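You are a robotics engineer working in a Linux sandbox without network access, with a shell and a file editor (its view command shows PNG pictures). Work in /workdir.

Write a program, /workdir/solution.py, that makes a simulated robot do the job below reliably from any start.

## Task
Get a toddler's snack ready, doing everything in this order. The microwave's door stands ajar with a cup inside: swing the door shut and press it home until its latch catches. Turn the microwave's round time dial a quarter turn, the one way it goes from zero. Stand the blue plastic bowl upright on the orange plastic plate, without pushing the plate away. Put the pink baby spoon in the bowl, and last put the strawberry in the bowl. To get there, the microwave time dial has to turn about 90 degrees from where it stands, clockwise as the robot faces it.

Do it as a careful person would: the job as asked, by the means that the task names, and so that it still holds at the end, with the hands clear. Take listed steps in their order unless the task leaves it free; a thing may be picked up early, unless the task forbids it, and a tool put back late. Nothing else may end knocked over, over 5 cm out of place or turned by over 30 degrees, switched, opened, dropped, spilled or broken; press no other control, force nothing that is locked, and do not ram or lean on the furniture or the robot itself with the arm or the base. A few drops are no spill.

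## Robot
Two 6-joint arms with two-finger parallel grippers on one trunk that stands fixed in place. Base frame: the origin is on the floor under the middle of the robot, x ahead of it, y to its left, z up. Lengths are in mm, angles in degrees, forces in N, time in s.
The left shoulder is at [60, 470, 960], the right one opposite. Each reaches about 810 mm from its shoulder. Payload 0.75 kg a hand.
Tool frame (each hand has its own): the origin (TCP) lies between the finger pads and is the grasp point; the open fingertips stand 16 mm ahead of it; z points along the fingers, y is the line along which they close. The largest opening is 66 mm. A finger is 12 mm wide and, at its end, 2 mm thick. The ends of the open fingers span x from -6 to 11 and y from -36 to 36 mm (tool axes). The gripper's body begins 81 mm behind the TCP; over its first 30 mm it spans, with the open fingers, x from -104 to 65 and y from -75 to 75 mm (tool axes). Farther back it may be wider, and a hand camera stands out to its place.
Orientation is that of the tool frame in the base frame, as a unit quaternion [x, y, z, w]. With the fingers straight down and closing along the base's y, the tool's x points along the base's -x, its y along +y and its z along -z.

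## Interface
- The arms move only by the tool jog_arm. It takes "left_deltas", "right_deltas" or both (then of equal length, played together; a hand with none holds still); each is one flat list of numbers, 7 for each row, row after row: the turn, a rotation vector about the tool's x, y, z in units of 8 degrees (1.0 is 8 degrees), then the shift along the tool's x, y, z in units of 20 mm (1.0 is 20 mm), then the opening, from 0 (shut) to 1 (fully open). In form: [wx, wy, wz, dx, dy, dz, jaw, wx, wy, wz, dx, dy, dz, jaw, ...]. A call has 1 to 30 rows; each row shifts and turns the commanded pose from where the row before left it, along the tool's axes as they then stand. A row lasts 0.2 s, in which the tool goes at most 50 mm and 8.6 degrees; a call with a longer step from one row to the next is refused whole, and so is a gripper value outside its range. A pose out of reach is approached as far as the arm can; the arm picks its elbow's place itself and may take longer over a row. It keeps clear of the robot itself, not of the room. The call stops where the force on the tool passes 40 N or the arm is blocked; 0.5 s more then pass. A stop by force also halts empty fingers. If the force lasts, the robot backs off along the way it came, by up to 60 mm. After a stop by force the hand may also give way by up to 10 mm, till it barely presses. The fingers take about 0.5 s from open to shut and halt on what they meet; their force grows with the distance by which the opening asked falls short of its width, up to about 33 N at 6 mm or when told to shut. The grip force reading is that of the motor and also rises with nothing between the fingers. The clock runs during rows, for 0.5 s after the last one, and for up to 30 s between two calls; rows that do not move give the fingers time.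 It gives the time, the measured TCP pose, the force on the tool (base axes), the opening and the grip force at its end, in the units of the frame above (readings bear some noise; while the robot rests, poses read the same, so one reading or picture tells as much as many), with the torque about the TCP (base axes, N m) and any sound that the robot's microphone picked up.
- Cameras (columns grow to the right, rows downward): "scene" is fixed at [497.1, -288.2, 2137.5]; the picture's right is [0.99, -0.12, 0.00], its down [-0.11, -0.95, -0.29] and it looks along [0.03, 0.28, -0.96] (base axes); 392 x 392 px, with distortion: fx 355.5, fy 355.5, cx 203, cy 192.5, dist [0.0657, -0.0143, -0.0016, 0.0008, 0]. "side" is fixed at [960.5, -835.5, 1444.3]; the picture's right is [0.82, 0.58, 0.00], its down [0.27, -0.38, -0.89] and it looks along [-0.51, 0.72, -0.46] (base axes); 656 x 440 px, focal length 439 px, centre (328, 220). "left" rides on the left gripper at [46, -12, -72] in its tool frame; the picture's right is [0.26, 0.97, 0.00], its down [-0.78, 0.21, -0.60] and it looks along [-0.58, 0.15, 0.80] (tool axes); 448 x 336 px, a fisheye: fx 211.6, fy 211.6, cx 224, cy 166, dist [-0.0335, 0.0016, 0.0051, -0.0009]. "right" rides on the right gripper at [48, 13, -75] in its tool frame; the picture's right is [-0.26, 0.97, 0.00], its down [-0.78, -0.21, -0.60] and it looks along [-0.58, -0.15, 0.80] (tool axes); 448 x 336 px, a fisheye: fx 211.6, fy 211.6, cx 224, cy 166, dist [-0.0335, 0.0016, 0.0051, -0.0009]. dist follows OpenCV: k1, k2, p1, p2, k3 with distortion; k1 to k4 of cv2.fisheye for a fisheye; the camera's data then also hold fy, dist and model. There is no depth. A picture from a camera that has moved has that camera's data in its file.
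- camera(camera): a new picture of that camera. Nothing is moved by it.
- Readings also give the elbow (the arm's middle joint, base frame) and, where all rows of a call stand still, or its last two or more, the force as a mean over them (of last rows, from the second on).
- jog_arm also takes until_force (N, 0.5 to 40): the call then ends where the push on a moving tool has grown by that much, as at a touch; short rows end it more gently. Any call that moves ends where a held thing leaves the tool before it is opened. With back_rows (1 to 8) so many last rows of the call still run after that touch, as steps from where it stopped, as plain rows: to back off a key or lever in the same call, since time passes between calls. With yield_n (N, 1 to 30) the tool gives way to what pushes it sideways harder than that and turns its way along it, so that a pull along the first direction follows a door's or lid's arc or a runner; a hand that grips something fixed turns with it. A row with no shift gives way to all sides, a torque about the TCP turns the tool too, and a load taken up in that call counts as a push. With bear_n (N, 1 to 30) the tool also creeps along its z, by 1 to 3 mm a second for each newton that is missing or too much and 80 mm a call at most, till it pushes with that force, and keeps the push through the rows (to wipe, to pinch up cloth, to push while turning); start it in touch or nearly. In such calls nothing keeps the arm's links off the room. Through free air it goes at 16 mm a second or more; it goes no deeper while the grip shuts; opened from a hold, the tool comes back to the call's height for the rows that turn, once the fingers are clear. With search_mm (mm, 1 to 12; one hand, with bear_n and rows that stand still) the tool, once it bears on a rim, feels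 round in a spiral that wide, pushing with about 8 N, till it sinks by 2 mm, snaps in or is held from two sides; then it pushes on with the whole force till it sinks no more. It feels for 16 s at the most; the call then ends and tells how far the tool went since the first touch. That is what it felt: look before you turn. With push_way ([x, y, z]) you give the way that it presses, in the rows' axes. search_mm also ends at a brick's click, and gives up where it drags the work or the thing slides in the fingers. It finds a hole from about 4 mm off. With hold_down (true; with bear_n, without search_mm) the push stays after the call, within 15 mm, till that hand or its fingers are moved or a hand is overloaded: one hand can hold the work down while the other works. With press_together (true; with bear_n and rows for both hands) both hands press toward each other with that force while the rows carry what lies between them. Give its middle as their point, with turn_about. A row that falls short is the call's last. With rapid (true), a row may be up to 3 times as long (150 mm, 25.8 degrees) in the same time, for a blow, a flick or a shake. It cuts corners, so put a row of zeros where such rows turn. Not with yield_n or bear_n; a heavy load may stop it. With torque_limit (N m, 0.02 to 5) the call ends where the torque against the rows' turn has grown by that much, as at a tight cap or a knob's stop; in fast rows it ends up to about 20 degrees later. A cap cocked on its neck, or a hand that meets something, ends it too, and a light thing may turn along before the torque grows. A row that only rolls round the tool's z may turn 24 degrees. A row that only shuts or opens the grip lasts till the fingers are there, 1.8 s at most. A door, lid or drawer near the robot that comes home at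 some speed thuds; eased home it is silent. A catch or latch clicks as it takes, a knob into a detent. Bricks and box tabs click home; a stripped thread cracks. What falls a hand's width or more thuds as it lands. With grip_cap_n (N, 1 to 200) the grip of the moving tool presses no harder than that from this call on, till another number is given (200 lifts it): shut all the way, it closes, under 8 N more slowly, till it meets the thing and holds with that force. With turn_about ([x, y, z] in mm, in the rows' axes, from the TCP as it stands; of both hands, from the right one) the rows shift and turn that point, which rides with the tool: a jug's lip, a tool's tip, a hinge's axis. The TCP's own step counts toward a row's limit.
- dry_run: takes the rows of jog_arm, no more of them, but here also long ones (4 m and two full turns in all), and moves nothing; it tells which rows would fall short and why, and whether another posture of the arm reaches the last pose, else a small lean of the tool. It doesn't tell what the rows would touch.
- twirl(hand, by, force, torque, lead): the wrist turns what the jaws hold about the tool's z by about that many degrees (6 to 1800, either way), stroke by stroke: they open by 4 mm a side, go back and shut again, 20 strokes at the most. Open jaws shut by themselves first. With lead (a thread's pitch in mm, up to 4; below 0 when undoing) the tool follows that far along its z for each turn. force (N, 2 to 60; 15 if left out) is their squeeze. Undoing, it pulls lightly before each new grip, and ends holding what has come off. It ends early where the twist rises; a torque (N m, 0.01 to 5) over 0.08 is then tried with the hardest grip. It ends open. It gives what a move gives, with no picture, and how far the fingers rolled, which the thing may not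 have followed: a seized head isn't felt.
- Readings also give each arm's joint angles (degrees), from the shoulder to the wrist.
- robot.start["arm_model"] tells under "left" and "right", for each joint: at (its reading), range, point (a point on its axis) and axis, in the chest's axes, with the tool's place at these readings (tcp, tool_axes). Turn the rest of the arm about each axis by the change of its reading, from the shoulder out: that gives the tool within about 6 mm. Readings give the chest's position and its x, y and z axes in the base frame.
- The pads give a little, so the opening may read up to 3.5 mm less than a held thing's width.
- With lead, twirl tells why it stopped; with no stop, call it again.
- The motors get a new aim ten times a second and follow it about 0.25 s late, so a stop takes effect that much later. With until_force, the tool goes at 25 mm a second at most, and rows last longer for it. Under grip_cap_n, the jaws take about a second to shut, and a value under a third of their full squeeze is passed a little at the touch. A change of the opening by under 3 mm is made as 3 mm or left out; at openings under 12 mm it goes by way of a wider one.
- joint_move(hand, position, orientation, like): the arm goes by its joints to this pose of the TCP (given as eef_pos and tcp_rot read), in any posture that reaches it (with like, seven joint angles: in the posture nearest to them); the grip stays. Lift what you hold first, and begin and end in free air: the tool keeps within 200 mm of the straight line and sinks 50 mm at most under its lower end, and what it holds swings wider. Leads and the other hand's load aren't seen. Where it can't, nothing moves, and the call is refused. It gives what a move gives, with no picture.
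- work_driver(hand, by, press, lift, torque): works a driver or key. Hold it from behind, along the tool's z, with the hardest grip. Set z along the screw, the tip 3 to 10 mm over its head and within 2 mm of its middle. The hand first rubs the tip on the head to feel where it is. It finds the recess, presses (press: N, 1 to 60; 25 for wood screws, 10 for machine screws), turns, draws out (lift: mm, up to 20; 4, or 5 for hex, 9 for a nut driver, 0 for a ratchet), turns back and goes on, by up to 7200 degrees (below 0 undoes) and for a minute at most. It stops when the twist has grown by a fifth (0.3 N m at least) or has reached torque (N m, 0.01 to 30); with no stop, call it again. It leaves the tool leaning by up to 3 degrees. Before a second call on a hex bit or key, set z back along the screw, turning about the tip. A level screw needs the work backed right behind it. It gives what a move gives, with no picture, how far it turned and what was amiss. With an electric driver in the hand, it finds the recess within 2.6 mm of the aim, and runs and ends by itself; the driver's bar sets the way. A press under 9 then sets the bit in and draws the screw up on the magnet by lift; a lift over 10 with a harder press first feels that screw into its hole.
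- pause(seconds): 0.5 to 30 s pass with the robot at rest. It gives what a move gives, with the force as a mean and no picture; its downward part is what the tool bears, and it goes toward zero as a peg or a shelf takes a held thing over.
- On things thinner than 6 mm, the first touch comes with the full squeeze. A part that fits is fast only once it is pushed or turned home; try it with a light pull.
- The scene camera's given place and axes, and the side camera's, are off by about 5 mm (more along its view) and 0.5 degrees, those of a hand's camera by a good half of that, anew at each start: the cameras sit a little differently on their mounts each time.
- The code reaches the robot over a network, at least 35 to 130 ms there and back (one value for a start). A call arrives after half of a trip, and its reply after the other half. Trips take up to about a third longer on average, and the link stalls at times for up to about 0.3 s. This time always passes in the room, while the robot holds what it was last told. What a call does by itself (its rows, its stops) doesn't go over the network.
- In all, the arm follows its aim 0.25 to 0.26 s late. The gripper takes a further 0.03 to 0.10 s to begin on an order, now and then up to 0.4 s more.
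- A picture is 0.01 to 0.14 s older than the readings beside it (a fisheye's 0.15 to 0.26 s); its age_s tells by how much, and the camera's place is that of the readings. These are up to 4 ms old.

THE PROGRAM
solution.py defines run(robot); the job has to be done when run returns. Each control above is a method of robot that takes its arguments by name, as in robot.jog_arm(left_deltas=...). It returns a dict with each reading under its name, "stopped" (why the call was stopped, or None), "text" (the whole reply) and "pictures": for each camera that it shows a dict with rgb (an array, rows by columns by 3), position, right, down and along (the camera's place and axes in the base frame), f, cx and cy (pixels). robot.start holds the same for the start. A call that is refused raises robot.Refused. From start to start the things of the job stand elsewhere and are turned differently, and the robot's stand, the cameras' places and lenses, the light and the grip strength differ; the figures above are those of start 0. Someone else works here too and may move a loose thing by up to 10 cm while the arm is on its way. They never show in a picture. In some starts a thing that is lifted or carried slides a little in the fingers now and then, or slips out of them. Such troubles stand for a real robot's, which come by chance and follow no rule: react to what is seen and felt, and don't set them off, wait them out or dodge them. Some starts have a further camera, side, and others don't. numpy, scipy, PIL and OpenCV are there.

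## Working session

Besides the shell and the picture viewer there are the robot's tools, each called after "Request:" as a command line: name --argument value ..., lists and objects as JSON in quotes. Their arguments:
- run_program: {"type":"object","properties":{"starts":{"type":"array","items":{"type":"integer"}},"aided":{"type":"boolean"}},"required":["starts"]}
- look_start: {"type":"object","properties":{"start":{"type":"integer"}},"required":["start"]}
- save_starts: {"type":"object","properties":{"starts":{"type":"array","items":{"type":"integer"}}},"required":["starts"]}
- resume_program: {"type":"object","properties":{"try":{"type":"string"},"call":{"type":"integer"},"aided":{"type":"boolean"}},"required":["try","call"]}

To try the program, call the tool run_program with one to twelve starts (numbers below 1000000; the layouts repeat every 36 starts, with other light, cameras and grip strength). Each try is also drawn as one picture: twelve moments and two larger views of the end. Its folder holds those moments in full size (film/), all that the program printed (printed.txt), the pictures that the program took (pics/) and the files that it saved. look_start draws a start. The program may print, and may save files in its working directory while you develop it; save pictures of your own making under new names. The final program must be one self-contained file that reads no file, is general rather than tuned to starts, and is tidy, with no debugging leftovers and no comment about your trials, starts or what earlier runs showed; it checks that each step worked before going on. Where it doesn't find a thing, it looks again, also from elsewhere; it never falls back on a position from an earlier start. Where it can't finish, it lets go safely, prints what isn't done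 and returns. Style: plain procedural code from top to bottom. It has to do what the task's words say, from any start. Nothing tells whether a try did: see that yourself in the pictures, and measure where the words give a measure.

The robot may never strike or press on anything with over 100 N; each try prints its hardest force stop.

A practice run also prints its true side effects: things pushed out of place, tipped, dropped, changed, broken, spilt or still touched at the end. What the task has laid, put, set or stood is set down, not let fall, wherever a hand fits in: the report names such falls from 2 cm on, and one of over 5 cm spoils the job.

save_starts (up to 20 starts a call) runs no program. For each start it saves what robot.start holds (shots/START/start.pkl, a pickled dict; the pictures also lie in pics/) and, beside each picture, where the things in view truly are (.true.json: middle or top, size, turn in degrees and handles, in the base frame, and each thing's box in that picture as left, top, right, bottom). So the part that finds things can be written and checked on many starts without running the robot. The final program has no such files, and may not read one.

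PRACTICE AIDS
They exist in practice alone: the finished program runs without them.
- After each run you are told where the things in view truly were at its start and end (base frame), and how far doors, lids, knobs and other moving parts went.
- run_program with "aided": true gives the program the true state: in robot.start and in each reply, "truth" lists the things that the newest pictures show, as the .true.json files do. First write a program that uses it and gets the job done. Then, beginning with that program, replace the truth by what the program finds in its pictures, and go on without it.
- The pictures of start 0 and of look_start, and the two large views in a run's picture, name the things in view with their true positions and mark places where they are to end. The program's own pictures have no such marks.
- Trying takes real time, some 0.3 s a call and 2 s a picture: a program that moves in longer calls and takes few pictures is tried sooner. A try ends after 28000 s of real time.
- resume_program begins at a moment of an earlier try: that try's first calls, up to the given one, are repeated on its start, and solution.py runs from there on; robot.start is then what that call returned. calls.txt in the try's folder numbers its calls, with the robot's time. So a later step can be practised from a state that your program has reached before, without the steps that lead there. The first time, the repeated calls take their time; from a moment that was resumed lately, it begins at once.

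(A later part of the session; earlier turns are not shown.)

Request:
run_program --starts '[7601,180135,18440,13579,119092,188417,196736,138503,73,58,105,51]' --aided true

```text
start 7601: the program ran to its end; ended at 275 s after 189 calls; force stops 0; side effects: none; picture: runs/019_start7601/film.png
truly, at the start (base frame, mm): microwave door middle [617.0, 456.0, 1067.0], turned to 30.0 degrees (shut 0.0, open 88.0); microwave time dial middle [698.0, 200.0, 1033.0], turned to 0.0 degrees (shut 0.0, open 240.0); plastic bowl middle [549.0, -226.0, 938.0], turned 12.0 degrees; plastic plate middle [568.0, 9.0, 926.0], turned 30.0 degrees; baby spoon middle [682.0, -369.0, 919.0], turned 28.0 degrees; plastic bowl top [549.0, -226.0, 920.0], turned 12.0 degrees; strawberry middle [540.0, 180.0, 931.0], turned -90.0 degrees; corner cupboard middle door middle [497.0, 879.0, 1112.0], turned to 0.0 degrees (shut 0.0, open 100.0)
truly, at the end (base frame, mm): microwave door middle [717.0, 434.0, 1067.0], turned to 0.0 degrees (shut 0.0, open 88.0); microwave time dial middle [698.0, 200.0, 1033.0], turned to 90.1 degrees (shut 0.0, open 240.0); plastic bowl middle [562.0, 8.0, 944.0], turned 50.0 degrees; plastic plate middle [570.0, 10.0, 926.0], turned 30.0 degrees; baby spoon middle [588.0, 28.0, 958.0], turned 140.0 degrees; plastic bowl top [562.0, 8.0, 926.0], turned 50.0 degrees; strawberry middle [544.0, 18.0, 942.0], turned -112.0 degrees
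truly, parts that move: microwave door turns from 0 (shut) to 88 (open) degrees: 30 at the start, 0 to 30 on the way, 0 at the end; microwave time dial turns from 0 (shut) to 240 (open) degrees: 0 at the start, 0 to 90.1 on the way, 90.1 at the end; corner cupboard middle door turns from 0 (shut) to 100 (open) degrees: 0 at the start, 0 to 0 on the way, 0 at the end; microwave 3 minute key slides from 0 (shut) to 2 (open) mm: -0 at the start, -0 to -0 on the way, -0 at the end; microwave 6 minute key slides from 0 (shut) to 2 (open) mm: -0 at the start, -0 to -0 on the way, -0 at the end; microwave 2 minute key slides from 0 (shut) to 2 (open) mm: -0 at the start, -0 to -0 on the way, -0 at the end; microwave 5 minute key slides from 0 (shut) to 2 (open) mm: -0 at the start, -0 to -0 on the way, -0 at the end; microwave 1 minute key slides from 0 (shut) to 2 (open) mm: -0 at the start, -0 to -0 on the way, -0 at the end
The snack is ready.

start 180135: the program ran to its end; ended at 289 s after 219 calls; force stops 2, the hardest at 40 N; side effects: none; picture: runs/019_start180135/film.png
truly, at the start (base frame, mm): microwave door middle [617.0, 456.0, 1067.0], turned to 30.0 degrees (shut 0.0, open 88.0); microwave time dial middle [698.0, 200.0, 1033.0], turned to 0.0 degrees (shut 0.0, open 240.0); plastic bowl middle [675.0, -197.0, 938.0], turned -5.0 degrees; plastic plate middle [565.0, 27.0, 926.0], turned 23.0 degrees; baby spoon middle [606.0, -385.0, 919.0], turned 85.0 degrees; plastic bowl top [675.0, -197.0, 920.0], turned -5.0 degrees; strawberry middle [540.0, 180.0, 931.0], turned -90.0 degrees; corner cupboard middle door middle [497.0, 879.0, 1112.0], turned to 0.0 degrees (shut 0.0, open 100.0)
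truly, at the end (base frame, mm): microwave door middle [717.0, 434.0, 1067.0], turned to 0.0 degrees (shut 0.0, open 88.0); microwave time dial middle [698.0, 200.0, 1033.0], turned to 89.2 degrees (shut 0.0, open 240.0); plastic bowl middle [554.0, 28.0, 944.0], turned -3.0 degrees; plastic plate middle [565.0, 27.0, 926.0], turned 22.0 degrees; baby spoon middle [581.0, 55.0, 961.0], turned 123.0 degrees; plastic bowl top [554.0, 28.0, 926.0], turned -3.0 degrees; strawberry middle [543.0, 14.0, 942.0], turned -99.0 degrees
truly, parts that move: microwave door turns from 0 (shut) to 88 (open) degrees: 30 at the start, 0 to 30 on the way, 0 at the end; microwave time dial turns from 0 (shut) to 240 (open) degrees: 0 at the start, 0 to 89.2 on the way, 89.2 at the end; corner cupboard middle door turns from 0 (shut) to 100 (open) degrees: 0 at the start, 0 to 0 on the way, 0 at the end; microwave 3 minute key slides from 0 (shut) to 2 (open) mm: -0 at the start, -0 to -0 on the way, -0 at the end; microwave 6 minute key slides from 0 (shut) to 2 (open) mm: -0 at the start, -0 to -0 on the way, -0 at the end; microwave 2 minute key slides from 0 (shut) to 2 (open) mm: -0 at the start, -0 to -0 on the way, -0 at the end; microwave 5 minute key slides from 0 (shut) to 2 (open) mm: -0 at the start, -0 to -0 on the way, -0 at the end; microwave 1 minute key slides from 0 (shut) to 2 (open) mm: -0 at the start, -0 to -0 on the way, -0 at the end
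The snack is ready.

start 18440: the program ran to its end; ended at 299 s after 210 calls; force stops 5, the hardest at 40 N; side effects: none; picture: runs/019_start18440/film.png
truly, at the start (base frame, mm): microwave door middle [617.0, 556.0, 1067.0], turned to 30.0 degrees (shut 0.0, open 88.0); microwave time dial middle [698.0, 300.0, 1033.0], turned to 0.0 degrees (shut 0.0, open 240.0); plastic bowl middle [538.0, -113.0, 938.0], turned -153.0 degrees; plastic plate middle [534.0, 68.0, 926.0], turned -179.0 degrees; baby spoon middle [635.0, -262.0, 919.0], turned 131.0 degrees; plastic bowl top [538.0, -113.0, 920.0], turned -153.0 degrees; strawberry middle [540.0, 280.0, 931.0], turned -90.0 degrees; corner cupboard middle door middle [497.0, 979.0, 1112.0], turned to 0.0 degrees (shut 0.0, open 100.0)
truly, at the end (base frame, mm): microwave door middle [717.0, 534.0, 1067.0], turned to 0.0 degrees (shut 0.0, open 88.0); microwave time dial middle [698.0, 300.0, 1033.0], turned to 89.2 degrees (shut 0.0, open 240.0); plastic bowl middle [526.0, 68.0, 944.0], turned -120.0 degrees; plastic plate middle [534.0, 68.0, 926.0], turned -179.0 degrees; baby spoon middle [548.0, 93.0, 960.0], turned 144.0 degrees; plastic bowl top [526.0, 68.0, 926.0], turned -120.0 degrees; strawberry middle [513.0, 45.0, 946.0], turned -154.0 degrees
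truly, parts that move: microwave door turns from 0 (shut) to 88 (open) degrees: 30 at the start, 0 to 30 on the way, 0 at the end; microwave time dial turns from 0 (shut) to 240 (open) degrees: 0 at the start, 0 to 89.2 on the way, 89.2 at the end; corner cupboard middle door turns from 0 (shut) to 100 (open) degrees: 0 at the start, 0 to 0 on the way, 0 at the end; microwave start key slides from 0 (shut) to 2 (open) mm: -0 at the start, -0 to -0 on the way, -0 at the end; microwave stop key slides from 0 (shut) to 2 (open) mm: -0 at the start, -0 to -0 on the way, -0 at the end; microwave 3 minute key slides from 0 (shut) to 2 (open) mm: -0 at the start, -0 to -0 on the way, -0 at the end; microwave 6 minute key slides from 0 (shut) to 2 (open) mm: -0 at the start, -0 to -0 on the way, -0 at the end; microwave 2 minute key slides from 0 (shut) to 2 (open) mm: -0 at the start, -0 to -0 on the way, -0 at the end
The snack is ready.

start 13579: the program ran to its end; ended at 284 s after 199 calls; force stops 0; side effects: strawberry was let fall 2 cm into its place; picture: runs/019_start13579/film.png
truly, at the start (base frame, mm): microwave door middle [618.0, 406.0, 1067.0], turned to 30.0 degrees (shut 0.0, open 88.0); microwave time dial middle [698.0, 149.0, 1033.0], turned to 0.0 degrees (shut 0.0, open 240.0); plastic bowl middle [504.0, -231.0, 938.0], turned 2.0 degrees; plastic plate middle [571.0, -32.0, 926.0], turned 57.0 degrees; baby spoon middle [680.0, -397.0, 919.0], turned 75.0 degrees; plastic bowl top [504.0, -231.0, 920.0], turned 2.0 degrees; strawberry middle [540.0, 130.0, 931.0], turned -90.0 degrees; corner cupboard middle door middle [497.0, 829.0, 1112.0], turned to 0.0 degrees (shut 0.0, open 100.0)
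truly, at the end (base frame, mm): microwave door middle [717.0, 384.0, 1067.0], turned to 0.0 degrees (shut 0.0, open 88.0); microwave time dial middle [698.0, 149.0, 1033.0], turned to 90.6 degrees (shut 0.0, open 240.0); plastic bowl middle [571.0, -32.0, 944.0], turned 20.0 degrees; plastic plate middle [571.0, -32.0, 926.0], turned 57.0 degrees; baby spoon middle [594.0, -12.0, 958.0], turned 137.0 degrees; plastic bowl top [571.0, -32.0, 926.0], turned 20.0 degrees; strawberry middle [557.0, -18.0, 942.0], turned -102.0 degrees; corner cupboard middle door middle [497.0, 829.0, 1112.0], turned to 0.0 degrees (shut 0.0, open 100.0)
truly, parts that move: microwave door turns from 0 (shut) to 88 (open) degrees: 30 at the start, 0 to 30 on the way, 0 at the end; microwave time dial turns from 0 (shut) to 240 (open) degrees: 0 at the start, 0 to 90.6 on the way, 90.6 at the end; corner cupboard middle door turns from 0 (shut) to 100 (open) degrees: 0 at the start, 0 to 0 on the way, 0 at the end; microwave 2 minute key slides from 0 (shut) to 2 (open) mm: -0 at the start, -0 to -0 on the way, -0 at the end; microwave 3 minute key slides from 0 (shut) to 2 (open) mm: -0 at the start, -0 to -0 on the way, -0 at the end; microwave 6 minute key slides from 0 (shut) to 2 (open) mm: -0 at the start, -0 to -0 on the way, -0 at the end; microwave start key slides from 0 (shut) to 2 (open) mm: -0 at the start, -0 to -0 on the way, -0 at the end; microwave 1 minute key slides from 0 (shut) to 2 (open) mm: -0 at the start, -0 to -0 on the way, -0 at the end
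The snack is ready.

start 119092: the program ran to its end; ended at 407 s after 289 calls; force stops 2, the hardest at 40 N; side effects: none; picture: runs/019_start119092/film.png
truly, at the start (base frame, mm): microwave door middle [667.0, 506.0, 1067.0], turned to 30.0 degrees (shut 0.0, open 88.0); microwave time dial middle [748.0, 250.0, 1033.0], turned to 0.0 degrees (shut 0.0, open 240.0); plastic bowl middle [555.0, -230.0, 938.0], turned -86.0 degrees; plastic plate middle [607.0, 72.0, 926.0], turned 151.0 degrees; baby spoon middle [532.0, -384.0, 919.0], turned -14.0 degrees; plastic bowl top [555.0, -230.0, 920.0], turned -86.0 degrees; strawberry middle [590.0, 230.0, 931.0], turned -90.0 degrees; corner cupboard middle door middle [547.0, 929.0, 1112.0], turned to 0.0 degrees (shut 0.0, open 100.0)
truly, at the end (base frame, mm): microwave door middle [767.0, 484.0, 1067.0], turned to 0.0 degrees (shut 0.0, open 88.0); microwave time dial middle [748.0, 250.0, 1033.0], turned to 89.2 degrees (shut 0.0, open 240.0); plastic bowl middle [604.0, 76.0, 944.0], turned -36.0 degrees; plastic plate middle [607.0, 72.0, 926.0], turned 151.0 degrees; baby spoon middle [588.0, 51.0, 958.0], turned -40.0 degrees; plastic bowl top [604.0, 76.0, 926.0], turned -36.0 degrees; strawberry middle [589.0, 86.0, 942.0], turned -111.0 degrees
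truly, parts that move: microwave door turns from 0 (shut) to 88 (open) degrees: 30 at the start, 0 to 30 on the way, 0 at the end; microwave time dial turns from 0 (shut) to 240 (open) degrees: 0 at the start, 0 to 89.2 on the way, 89.2 at the end; corner cupboard middle door turns from 0 (shut) to 100 (open) degrees: 0 at the start, 0 to 0 on the way, 0 at the end; microwave 3 minute key slides from 0 (shut) to 2 (open) mm: -0 at the start, -0 to -0 on the way, -0 at the end; microwave 6 minute key slides from 0 (shut) to 2 (open) mm: -0 at the start, -0 to -0 on the way, -0 at the end; microwave 5 minute key slides from 0 (shut) to 2 (open) mm: -0 at the start, -0 to -0 on the way, -0 at the end; microwave 4 minute key slides from 0 (shut) to 2 (open) mm: -0 at the start, -0 to -0 on the way, -0 at the end; microwave 1 minute key slides from 0 (shut) to 2 (open) mm: -0 at the start, -0 to -0 on the way, -0 at the end
The snack is ready.

start 188417: the program ran to its end; ended at 1566 s after 705 calls; force stops 0; side effects: none; picture: runs/019_start188417/film.png
truly, at the start (base frame, mm): microwave door middle [667.0, 506.0, 1067.0], turned to 30.0 degrees (shut 0.0, open 88.0); microwave time dial middle [748.0, 250.0, 1033.0], turned to 0.0 degrees (shut 0.0, open 240.0); plastic bowl middle [653.0, -112.0, 938.0], turned -2.0 degrees; plastic plate middle [607.0, 80.0, 926.0], turned -65.0 degrees; baby spoon middle [715.0, -348.0, 919.0], turned -178.0 degrees; plastic bowl top [653.0, -112.0, 920.0], turned -2.0 degrees; strawberry middle [590.0, 230.0, 931.0], turned -90.0 degrees; corner cupboard middle door middle [547.0, 929.0, 1112.0], turned to 0.0 degrees (shut 0.0, open 100.0)
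truly, at the end (base frame, mm): microwave door middle [767.0, 484.0, 1067.0], turned to 0.0 degrees (shut 0.0, open 88.0); microwave time dial middle [748.0, 250.0, 1033.0], turned to 89.4 degrees (shut 0.0, open 240.0); plastic bowl middle [609.0, 93.0, 944.0], turned -32.0 degrees; plastic plate middle [607.0, 80.0, 926.0], turned -65.0 degrees; baby spoon middle [563.0, -401.0, 919.0], turned -162.0 degrees; plastic bowl top [609.0, 93.0, 926.0], turned -32.0 degrees; strawberry middle [590.0, 230.0, 931.0], turned -90.0 degrees
truly, parts that move: microwave door turns from 0 (shut) to 88 (open) degrees: 30 at the start, 0 to 30 on the way, 0 at the end; microwave time dial turns from 0 (shut) to 240 (open) degrees: 0 at the start, 0 to 89.4 on the way, 89.4 at the end; corner cupboard middle door turns from 0 (shut) to 100 (open) degrees: 0 at the start, 0 to 0 on the way, 0 at the end; microwave 3 minute key slides from 0 (shut) to 2 (open) mm: -0 at the start, -0 to -0 on the way, -0 at the end; microwave 6 minute key slides from 0 (shut) to 2 (open) mm: -0 at the start, -0 to -0 on the way, -0 at the end; microwave 2 minute key slides from 0 (shut) to 2 (open) mm: -0 at the start, -0 to -0 on the way, -0 at the end; microwave 5 minute key slides from 0 (shut) to 2 (open) mm: -0 at the start, -0 to -0 on the way, -0 at the end; microwave 4 minute key slides from 0 (shut) to 2 (open) mm: -0 at the start, -0 to -0 on the way, -0 at the end
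Not done: put the spoon in the bowl; put the strawberry in the bowl.

start 196736: the program ran to its end; ended at 356 s after 262 calls; force stops 0; side effects: none; picture: runs/019_start196736/film.png
truly, at the start (base frame, mm): microwave door middle [617.0, 556.0, 1067.0], turned to 30.0 degrees (shut 0.0, open 88.0); microwave time dial middle [698.0, 300.0, 1033.0], turned to 0.0 degrees (shut 0.0, open 240.0); plastic bowl middle [495.0, -78.0, 938.0], turned 92.0 degrees; plastic plate middle [563.0, 107.0, 926.0], turned -86.0 degrees; baby spoon middle [518.0, -249.0, 919.0], turned 116.0 degrees; plastic bowl top [495.0, -78.0, 920.0], turned 92.0 degrees; strawberry middle [540.0, 280.0, 931.0], turned -90.0 degrees; corner cupboard middle door middle [497.0, 979.0, 1112.0], turned to 0.0 degrees (shut 0.0, open 100.0)
truly, at the end (base frame, mm): microwave door middle [717.0, 534.0, 1067.0], turned to 0.0 degrees (shut 0.0, open 88.0); microwave time dial middle [698.0, 300.0, 1033.0], turned to 87.6 degrees (shut 0.0, open 240.0); plastic bowl middle [565.0, 106.0, 944.0], turned 91.0 degrees; plastic plate middle [563.0, 107.0, 926.0], turned -86.0 degrees; baby spoon middle [539.0, 122.0, 960.0], turned -108.0 degrees; plastic bowl top [565.0, 106.0, 926.0], turned 91.0 degrees; strawberry middle [588.0, 114.0, 946.0], turned -104.0 degrees
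truly, parts that move: microwave door turns from 0 (shut) to 88 (open) degrees: 30 at the start, 0 to 30 on the way, 0 at the end; microwave time dial turns from 0 (shut) to 240 (open) degrees: 0 at the start, 0 to 88.7 on the way, 87.6 at the end; corner cupboard middle door turns from 0 (shut) to 100 (open) degrees: 0 at the start, 0 to 0 on the way, 0 at the end; microwave 3 minute key slides from 0 (shut) to 2 (open) mm: -0 at the start, -0 to -0 on the way, -0 at the end; microwave 6 minute key slides from 0 (shut) to 2 (open) mm: -0 at the start, -0 to -0 on the way, -0 at the end; microwave 2 minute key slides from 0 (shut) to 2 (open) mm: -0 at the start, -0 to -0 on the way, -0 at the end; microwave 5 minute key slides from 0 (shut) to 2 (open) mm: -0 at the start, -0 to -0 on the way, -0 at the end; microwave 1 minute key slides from 0 (shut) to 2 (open) mm: -0 at the start, -0 to -0 on the way, -0 at the end
The snack is ready.

start 138503: the program ran to its end; ended at 394 s after 284 calls; force stops 0; side effects: none; picture: runs/019_start138503/film.png
truly, at the start (base frame, mm): microwave door middle [617.0, 556.0, 1067.0], turned to 30.0 degrees (shut 0.0, open 88.0); microwave time dial middle [698.0, 300.0, 1033.0], turned to 0.0 degrees (shut 0.0, open 240.0); plastic bowl middle [615.0, -84.0, 938.0], turned 74.0 degrees; plastic plate middle [596.0, 116.0, 926.0], turned -9.0 degrees; baby spoon middle [551.0, -285.0, 919.0], turned -23.0 degrees; plastic bowl top [615.0, -84.0, 920.0], turned 74.0 degrees; strawberry middle [540.0, 280.0, 931.0], turned -90.0 degrees; corner cupboard middle door middle [497.0, 979.0, 1112.0], turned to 0.0 degrees (shut 0.0, open 100.0)
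truly, at the end (base frame, mm): microwave door middle [717.0, 534.0, 1067.0], turned to 0.0 degrees (shut 0.0, open 88.0); microwave time dial middle [698.0, 300.0, 1033.0], turned to 90.6 degrees (shut 0.0, open 240.0); plastic bowl middle [603.0, 124.0, 944.0], turned 80.0 degrees; plastic plate middle [596.0, 116.0, 926.0], turned -9.0 degrees; baby spoon middle [570.0, 132.0, 959.0], turned -119.0 degrees; plastic bowl top [603.0, 124.0, 926.0], turned 80.0 degrees; strawberry middle [623.0, 129.0, 943.0], turned -127.0 degrees
truly, parts that move: microwave door turns from 0 (shut) to 88 (open) degrees: 30 at the start, 0 to 30 on the way, 0 at the end; microwave time dial turns from 0 (shut) to 240 (open) degrees: 0 at the start, 0 to 90.7 on the way, 90.6 at the end; corner cupboard middle door turns from 0 (shut) to 100 (open) degrees: 0 at the start, 0 to 0 on the way, 0 at the end; microwave start key slides from 0 (shut) to 2 (open) mm: -0 at the start, -0 to -0 on the way, -0 at the end; microwave 3 minute key slides from 0 (shut) to 2 (open) mm: -0 at the start, -0 to -0 on the way, -0 at the end; microwave 6 minute key slides from 0 (shut) to 2 (open) mm: -0 at the start, -0 to -0 on the way, -0 at the end; microwave 2 minute key slides from 0 (shut) to 2 (open) mm: -0 at the start, -0 to -0 on the way, -0 at the end; microwave 5 minute key slides from 0 (shut) to 2 (open) mm: -0 at the start, -0 to -0 on the way, -0 at the end
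The snack is ready.

start 73: the program ran to its end; ended at 263 s after 188 calls; force stops 0; side effects: none; picture: runs/019_start73/film.png
truly, at the start (base frame, mm): microwave door middle [668.0, 406.0, 1067.0], turned to 30.0 degrees (shut 0.0, open 88.0); microwave time dial middle [748.0, 149.0, 1033.0], turned to 0.0 degrees (shut 0.0, open 240.0); plastic bowl middle [711.0, -254.0, 938.0], turned 0.0 degrees; plastic plate middle [606.0, -62.0, 926.0], turned -2.0 degrees; baby spoon middle [590.0, -328.0, 919.0], turned 10.0 degrees; plastic bowl top [711.0, -254.0, 920.0], turned 0.0 degrees; strawberry middle [590.0, 130.0, 931.0], turned -90.0 degrees; corner cupboard middle door middle [547.0, 829.0, 1112.0], turned to 0.0 degrees (shut 0.0, open 100.0)
truly, at the end (base frame, mm): microwave door middle [767.0, 384.0, 1067.0], turned to 0.0 degrees (shut 0.0, open 88.0); microwave time dial middle [748.0, 149.0, 1033.0], turned to 90.0 degrees (shut 0.0, open 240.0); plastic bowl middle [614.0, -57.0, 944.0], turned 17.0 degrees; plastic plate middle [606.0, -62.0, 926.0], turned -2.0 degrees; baby spoon middle [587.0, -69.0, 958.0], turned -71.0 degrees; plastic bowl top [614.0, -57.0, 926.0], turned 17.0 degrees; strawberry middle [602.0, -45.0, 942.0], turned -76.0 degrees
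truly, parts that move: microwave door turns from 0 (shut) to 88 (open) degrees: 30 at the start, 0 to 30 on the way, 0 at the end; microwave time dial turns from 0 (shut) to 240 (open) degrees: 0 at the start, 0 to 90 on the way, 90 at the end; corner cupboard middle door turns from 0 (shut) to 100 (open) degrees: 0 at the start, 0 to 0 on the way, 0 at the end; microwave 2 minute key slides from 0 (shut) to 2 (open) mm: -0 at the start, -0 to -0 on the way, -0 at the end; microwave 3 minute key slides from 0 (shut) to 2 (open) mm: -0 at the start, -0 to -0 on the way, -0 at the end; microwave 1 minute key slides from 0 (shut) to 2 (open) mm: -0 at the start, -0 to -0 on the way, -0 at the end; microwave 5 minute key slides from 0 (shut) to 2 (open) mm: -0 at the start, -0 to -0 on the way, -0 at the end; microwave 6 minute key slides from 0 (shut) to 2 (open) mm: -0 at the start, -0 to -0 on the way, -0 at the end
The snack is ready.

start 58: the program ran to its end; ended at 403 s after 283 calls; force stops 0; side effects: none; picture: runs/019_start58/film.png
truly, at the start (base frame, mm): microwave door middle [617.0, 556.0, 1067.0], turned to 30.0 degrees (shut 0.0, open 88.0); microwave time dial middle [698.0, 300.0, 1033.0], turned to 0.0 degrees (shut 0.0, open 240.0); plastic bowl middle [686.0, -141.0, 938.0], turned 30.0 degrees; plastic plate middle [609.0, 64.0, 926.0], turned -178.0 degrees; baby spoon middle [620.0, -360.0, 919.0], turned -140.0 degrees; plastic bowl top [686.0, -141.0, 920.0], turned 30.0 degrees; strawberry middle [540.0, 280.0, 931.0], turned -90.0 degrees; corner cupboard middle door middle [497.0, 979.0, 1112.0], turned to 0.0 degrees (shut 0.0, open 100.0)
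truly, at the end (base frame, mm): microwave door middle [717.0, 534.0, 1067.0], turned to 0.0 degrees (shut 0.0, open 88.0); microwave time dial middle [698.0, 300.0, 1033.0], turned to 92.2 degrees (shut 0.0, open 240.0); plastic bowl middle [615.0, 64.0, 944.0], turned 37.0 degrees; plastic plate middle [609.0, 64.0, 926.0], turned -178.0 degrees; baby spoon middle [590.0, 82.0, 958.0], turned -111.0 degrees; plastic bowl top [615.0, 64.0, 926.0], turned 37.0 degrees; strawberry middle [604.0, 57.0, 942.0], turned 2.0 degrees
truly, parts that move: microwave door turns from 0 (shut) to 88 (open) degrees: 30 at the start, 0 to 30 on the way, 0 at the end; microwave time dial turns from 0 (shut) to 240 (open) degrees: 0 at the start, 0 to 92.2 on the way, 92.2 at the end; corner cupboard middle door turns from 0 (shut) to 100 (open) degrees: 0 at the start, 0 to 0 on the way, 0 at the end; microwave 3 minute key slides from 0 (shut) to 2 (open) mm: -0 at the start, -0 to -0 on the way, -0 at the end; microwave 6 minute key slides from 0 (shut) to 2 (open) mm: -0 at the start, -0 to -0 on the way, -0 at the end; microwave 2 minute key slides from 0 (shut) to 2 (open) mm: -0 at the start, -0 to -0 on the way, -0 at the end; microwave 5 minute key slides from 0 (shut) to 2 (open) mm: -0 at the start, -0 to -0 on the way, -0 at the end; microwave 1 minute key slides from 0 (shut) to 2 (open) mm: -0 at the start, -0 to -0 on the way, -0 at the end
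The snack is ready.

start 105: the program ran to its end; ended at 293 s after 200 calls; force stops 0; side effects: none; picture: runs/019_start105/film.png
truly, at the start (base frame, mm): microwave door middle [617.0, 556.0, 1067.0], turned to 30.0 degrees (shut 0.0, open 88.0); microwave time dial middle [698.0, 300.0, 1033.0], turned to 0.0 degrees (shut 0.0, open 240.0); plastic bowl middle [535.0, -142.0, 938.0], turned -110.0 degrees; plastic plate middle [557.0, 101.0, 926.0], turned 16.0 degrees; baby spoon middle [564.0, -354.0, 919.0], turned 32.0 degrees; plastic bowl top [535.0, -142.0, 920.0], turned -110.0 degrees; strawberry middle [540.0, 280.0, 931.0], turned -90.0 degrees; corner cupboard middle door middle [497.0, 979.0, 1112.0], turned to 0.0 degrees (shut 0.0, open 100.0)
truly, at the end (base frame, mm): microwave door middle [717.0, 534.0, 1067.0], turned to 0.0 degrees (shut 0.0, open 88.0); microwave time dial middle [698.0, 300.0, 1033.0], turned to 89.0 degrees (shut 0.0, open 240.0); plastic bowl middle [529.0, 74.0, 944.0], turned -90.0 degrees; plastic plate middle [544.0, 97.0, 926.0], turned 18.0 degrees; baby spoon middle [549.0, 107.0, 961.0], turned 134.0 degrees; plastic bowl top [529.0, 74.0, 926.0], turned -90.0 degrees; strawberry middle [520.0, 57.0, 942.0], turned -118.0 degrees
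truly, parts that move: microwave door turns from 0 (shut) to 88 (open) degrees: 30 at the start, 0 to 30 on the way, 0 at the end; microwave time dial turns from 0 (shut) to 240 (open) degrees: 0 at the start, 0 to 89 on the way, 89 at the end; corner cupboard middle door turns from 0 (shut) to 100 (open) degrees: 0 at the start, 0 to 0 on the way, 0 at the end; microwave 3 minute key slides from 0 (shut) to 2 (open) mm: -0 at the start, -0 to -0 on the way, -0 at the end; microwave 6 minute key slides from 0 (shut) to 2 (open) mm: -0 at the start, -0 to -0 on the way, -0 at the end; microwave 2 minute key slides from 0 (shut) to 2 (open) mm: -0 at the start, -0 to -0 on the way, -0 at the end; microwave 5 minute key slides from 0 (shut) to 2 (open) mm: -0 at the start, -0 to -0 on the way, -0 at the end; microwave 1 minute key slides from 0 (shut) to 2 (open) mm: -0 at the start, -0 to -0 on the way, -0 at the end
The snack is ready.

start 51: the program ran to its end; ended at 261 s after 184 calls; force stops 0; side effects: none; picture: runs/019_start51/film.png
truly, at the start (base frame, mm): microwave door middle [618.0, 306.0, 1067.0], turned to 30.0 degrees (shut 0.0, open 88.0); microwave time dial middle [698.0, 49.0, 1033.0], turned to 0.0 degrees (shut 0.0, open 240.0); plastic bowl middle [529.0, -432.0, 938.0], turned -141.0 degrees; plastic plate middle [596.0, -145.0, 926.0], turned 174.0 degrees; baby spoon middle [501.0, -606.0, 919.0], turned 166.0 degrees; plastic bowl top [529.0, -432.0, 920.0], turned -141.0 degrees; strawberry middle [540.0, 30.0, 931.0], turned -90.0 degrees; corner cupboard middle door middle [497.0, 729.0, 1112.0], turned to 0.0 degrees (shut 0.0, open 100.0)
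truly, at the end (base frame, mm): microwave door middle [717.0, 284.0, 1067.0], turned to 0.0 degrees (shut 0.0, open 88.0); microwave time dial middle [698.0, 49.0, 1033.0], turned to 89.8 degrees (shut 0.0, open 240.0); plastic bowl middle [593.0, -147.0, 944.0], turned -97.0 degrees; plastic plate middle [596.0, -145.0, 926.0], turned 174.0 degrees; baby spoon middle [621.0, -132.0, 959.0], turned 126.0 degrees; plastic bowl top [593.0, -147.0, 926.0], turned -97.0 degrees; strawberry middle [564.0, -151.0, 943.0], turned -76.0 degrees; corner cupboard middle door middle [497.0, 729.0, 1112.0], turned to 0.0 degrees (shut 0.0, open 100.0)
truly, parts that move: microwave door turns from 0 (shut) to 88 (open) degrees: 30 at the start, 0 to 30 on the way, 0 at the end; microwave time dial turns from 0 (shut) to 240 (open) degrees: 0 at the start, 0 to 89.8 on the way, 89.8 at the end; corner cupboard middle door turns from 0 (shut) to 100 (open) degrees: 0 at the start, 0 to 0 on the way, 0 at the end; microwave 1 minute key slides from 0 (shut) to 2 (open) mm: -0 at the start, -0 to -0 on the way, -0 at the end; microwave 4 minute key slides from 0 (shut) to 2 (open) mm: -0 at the start, -0 to -0 on the way, -0 at the end; microwave 2 minute key slides from 0 (shut) to 2 (open) mm: -0 at the start, -0 to -0 on the way, -0 at the end; microwave 5 minute key slides from 0 (shut) to 2 (open) mm: -0 at the start, -0 to -0 on the way, -0 at the end; microwave 3 minute key slides from 0 (shut) to 2 (open) mm: -0 at the start, -0 to -0 on the way, -0 at the end
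The snack is ready.
```

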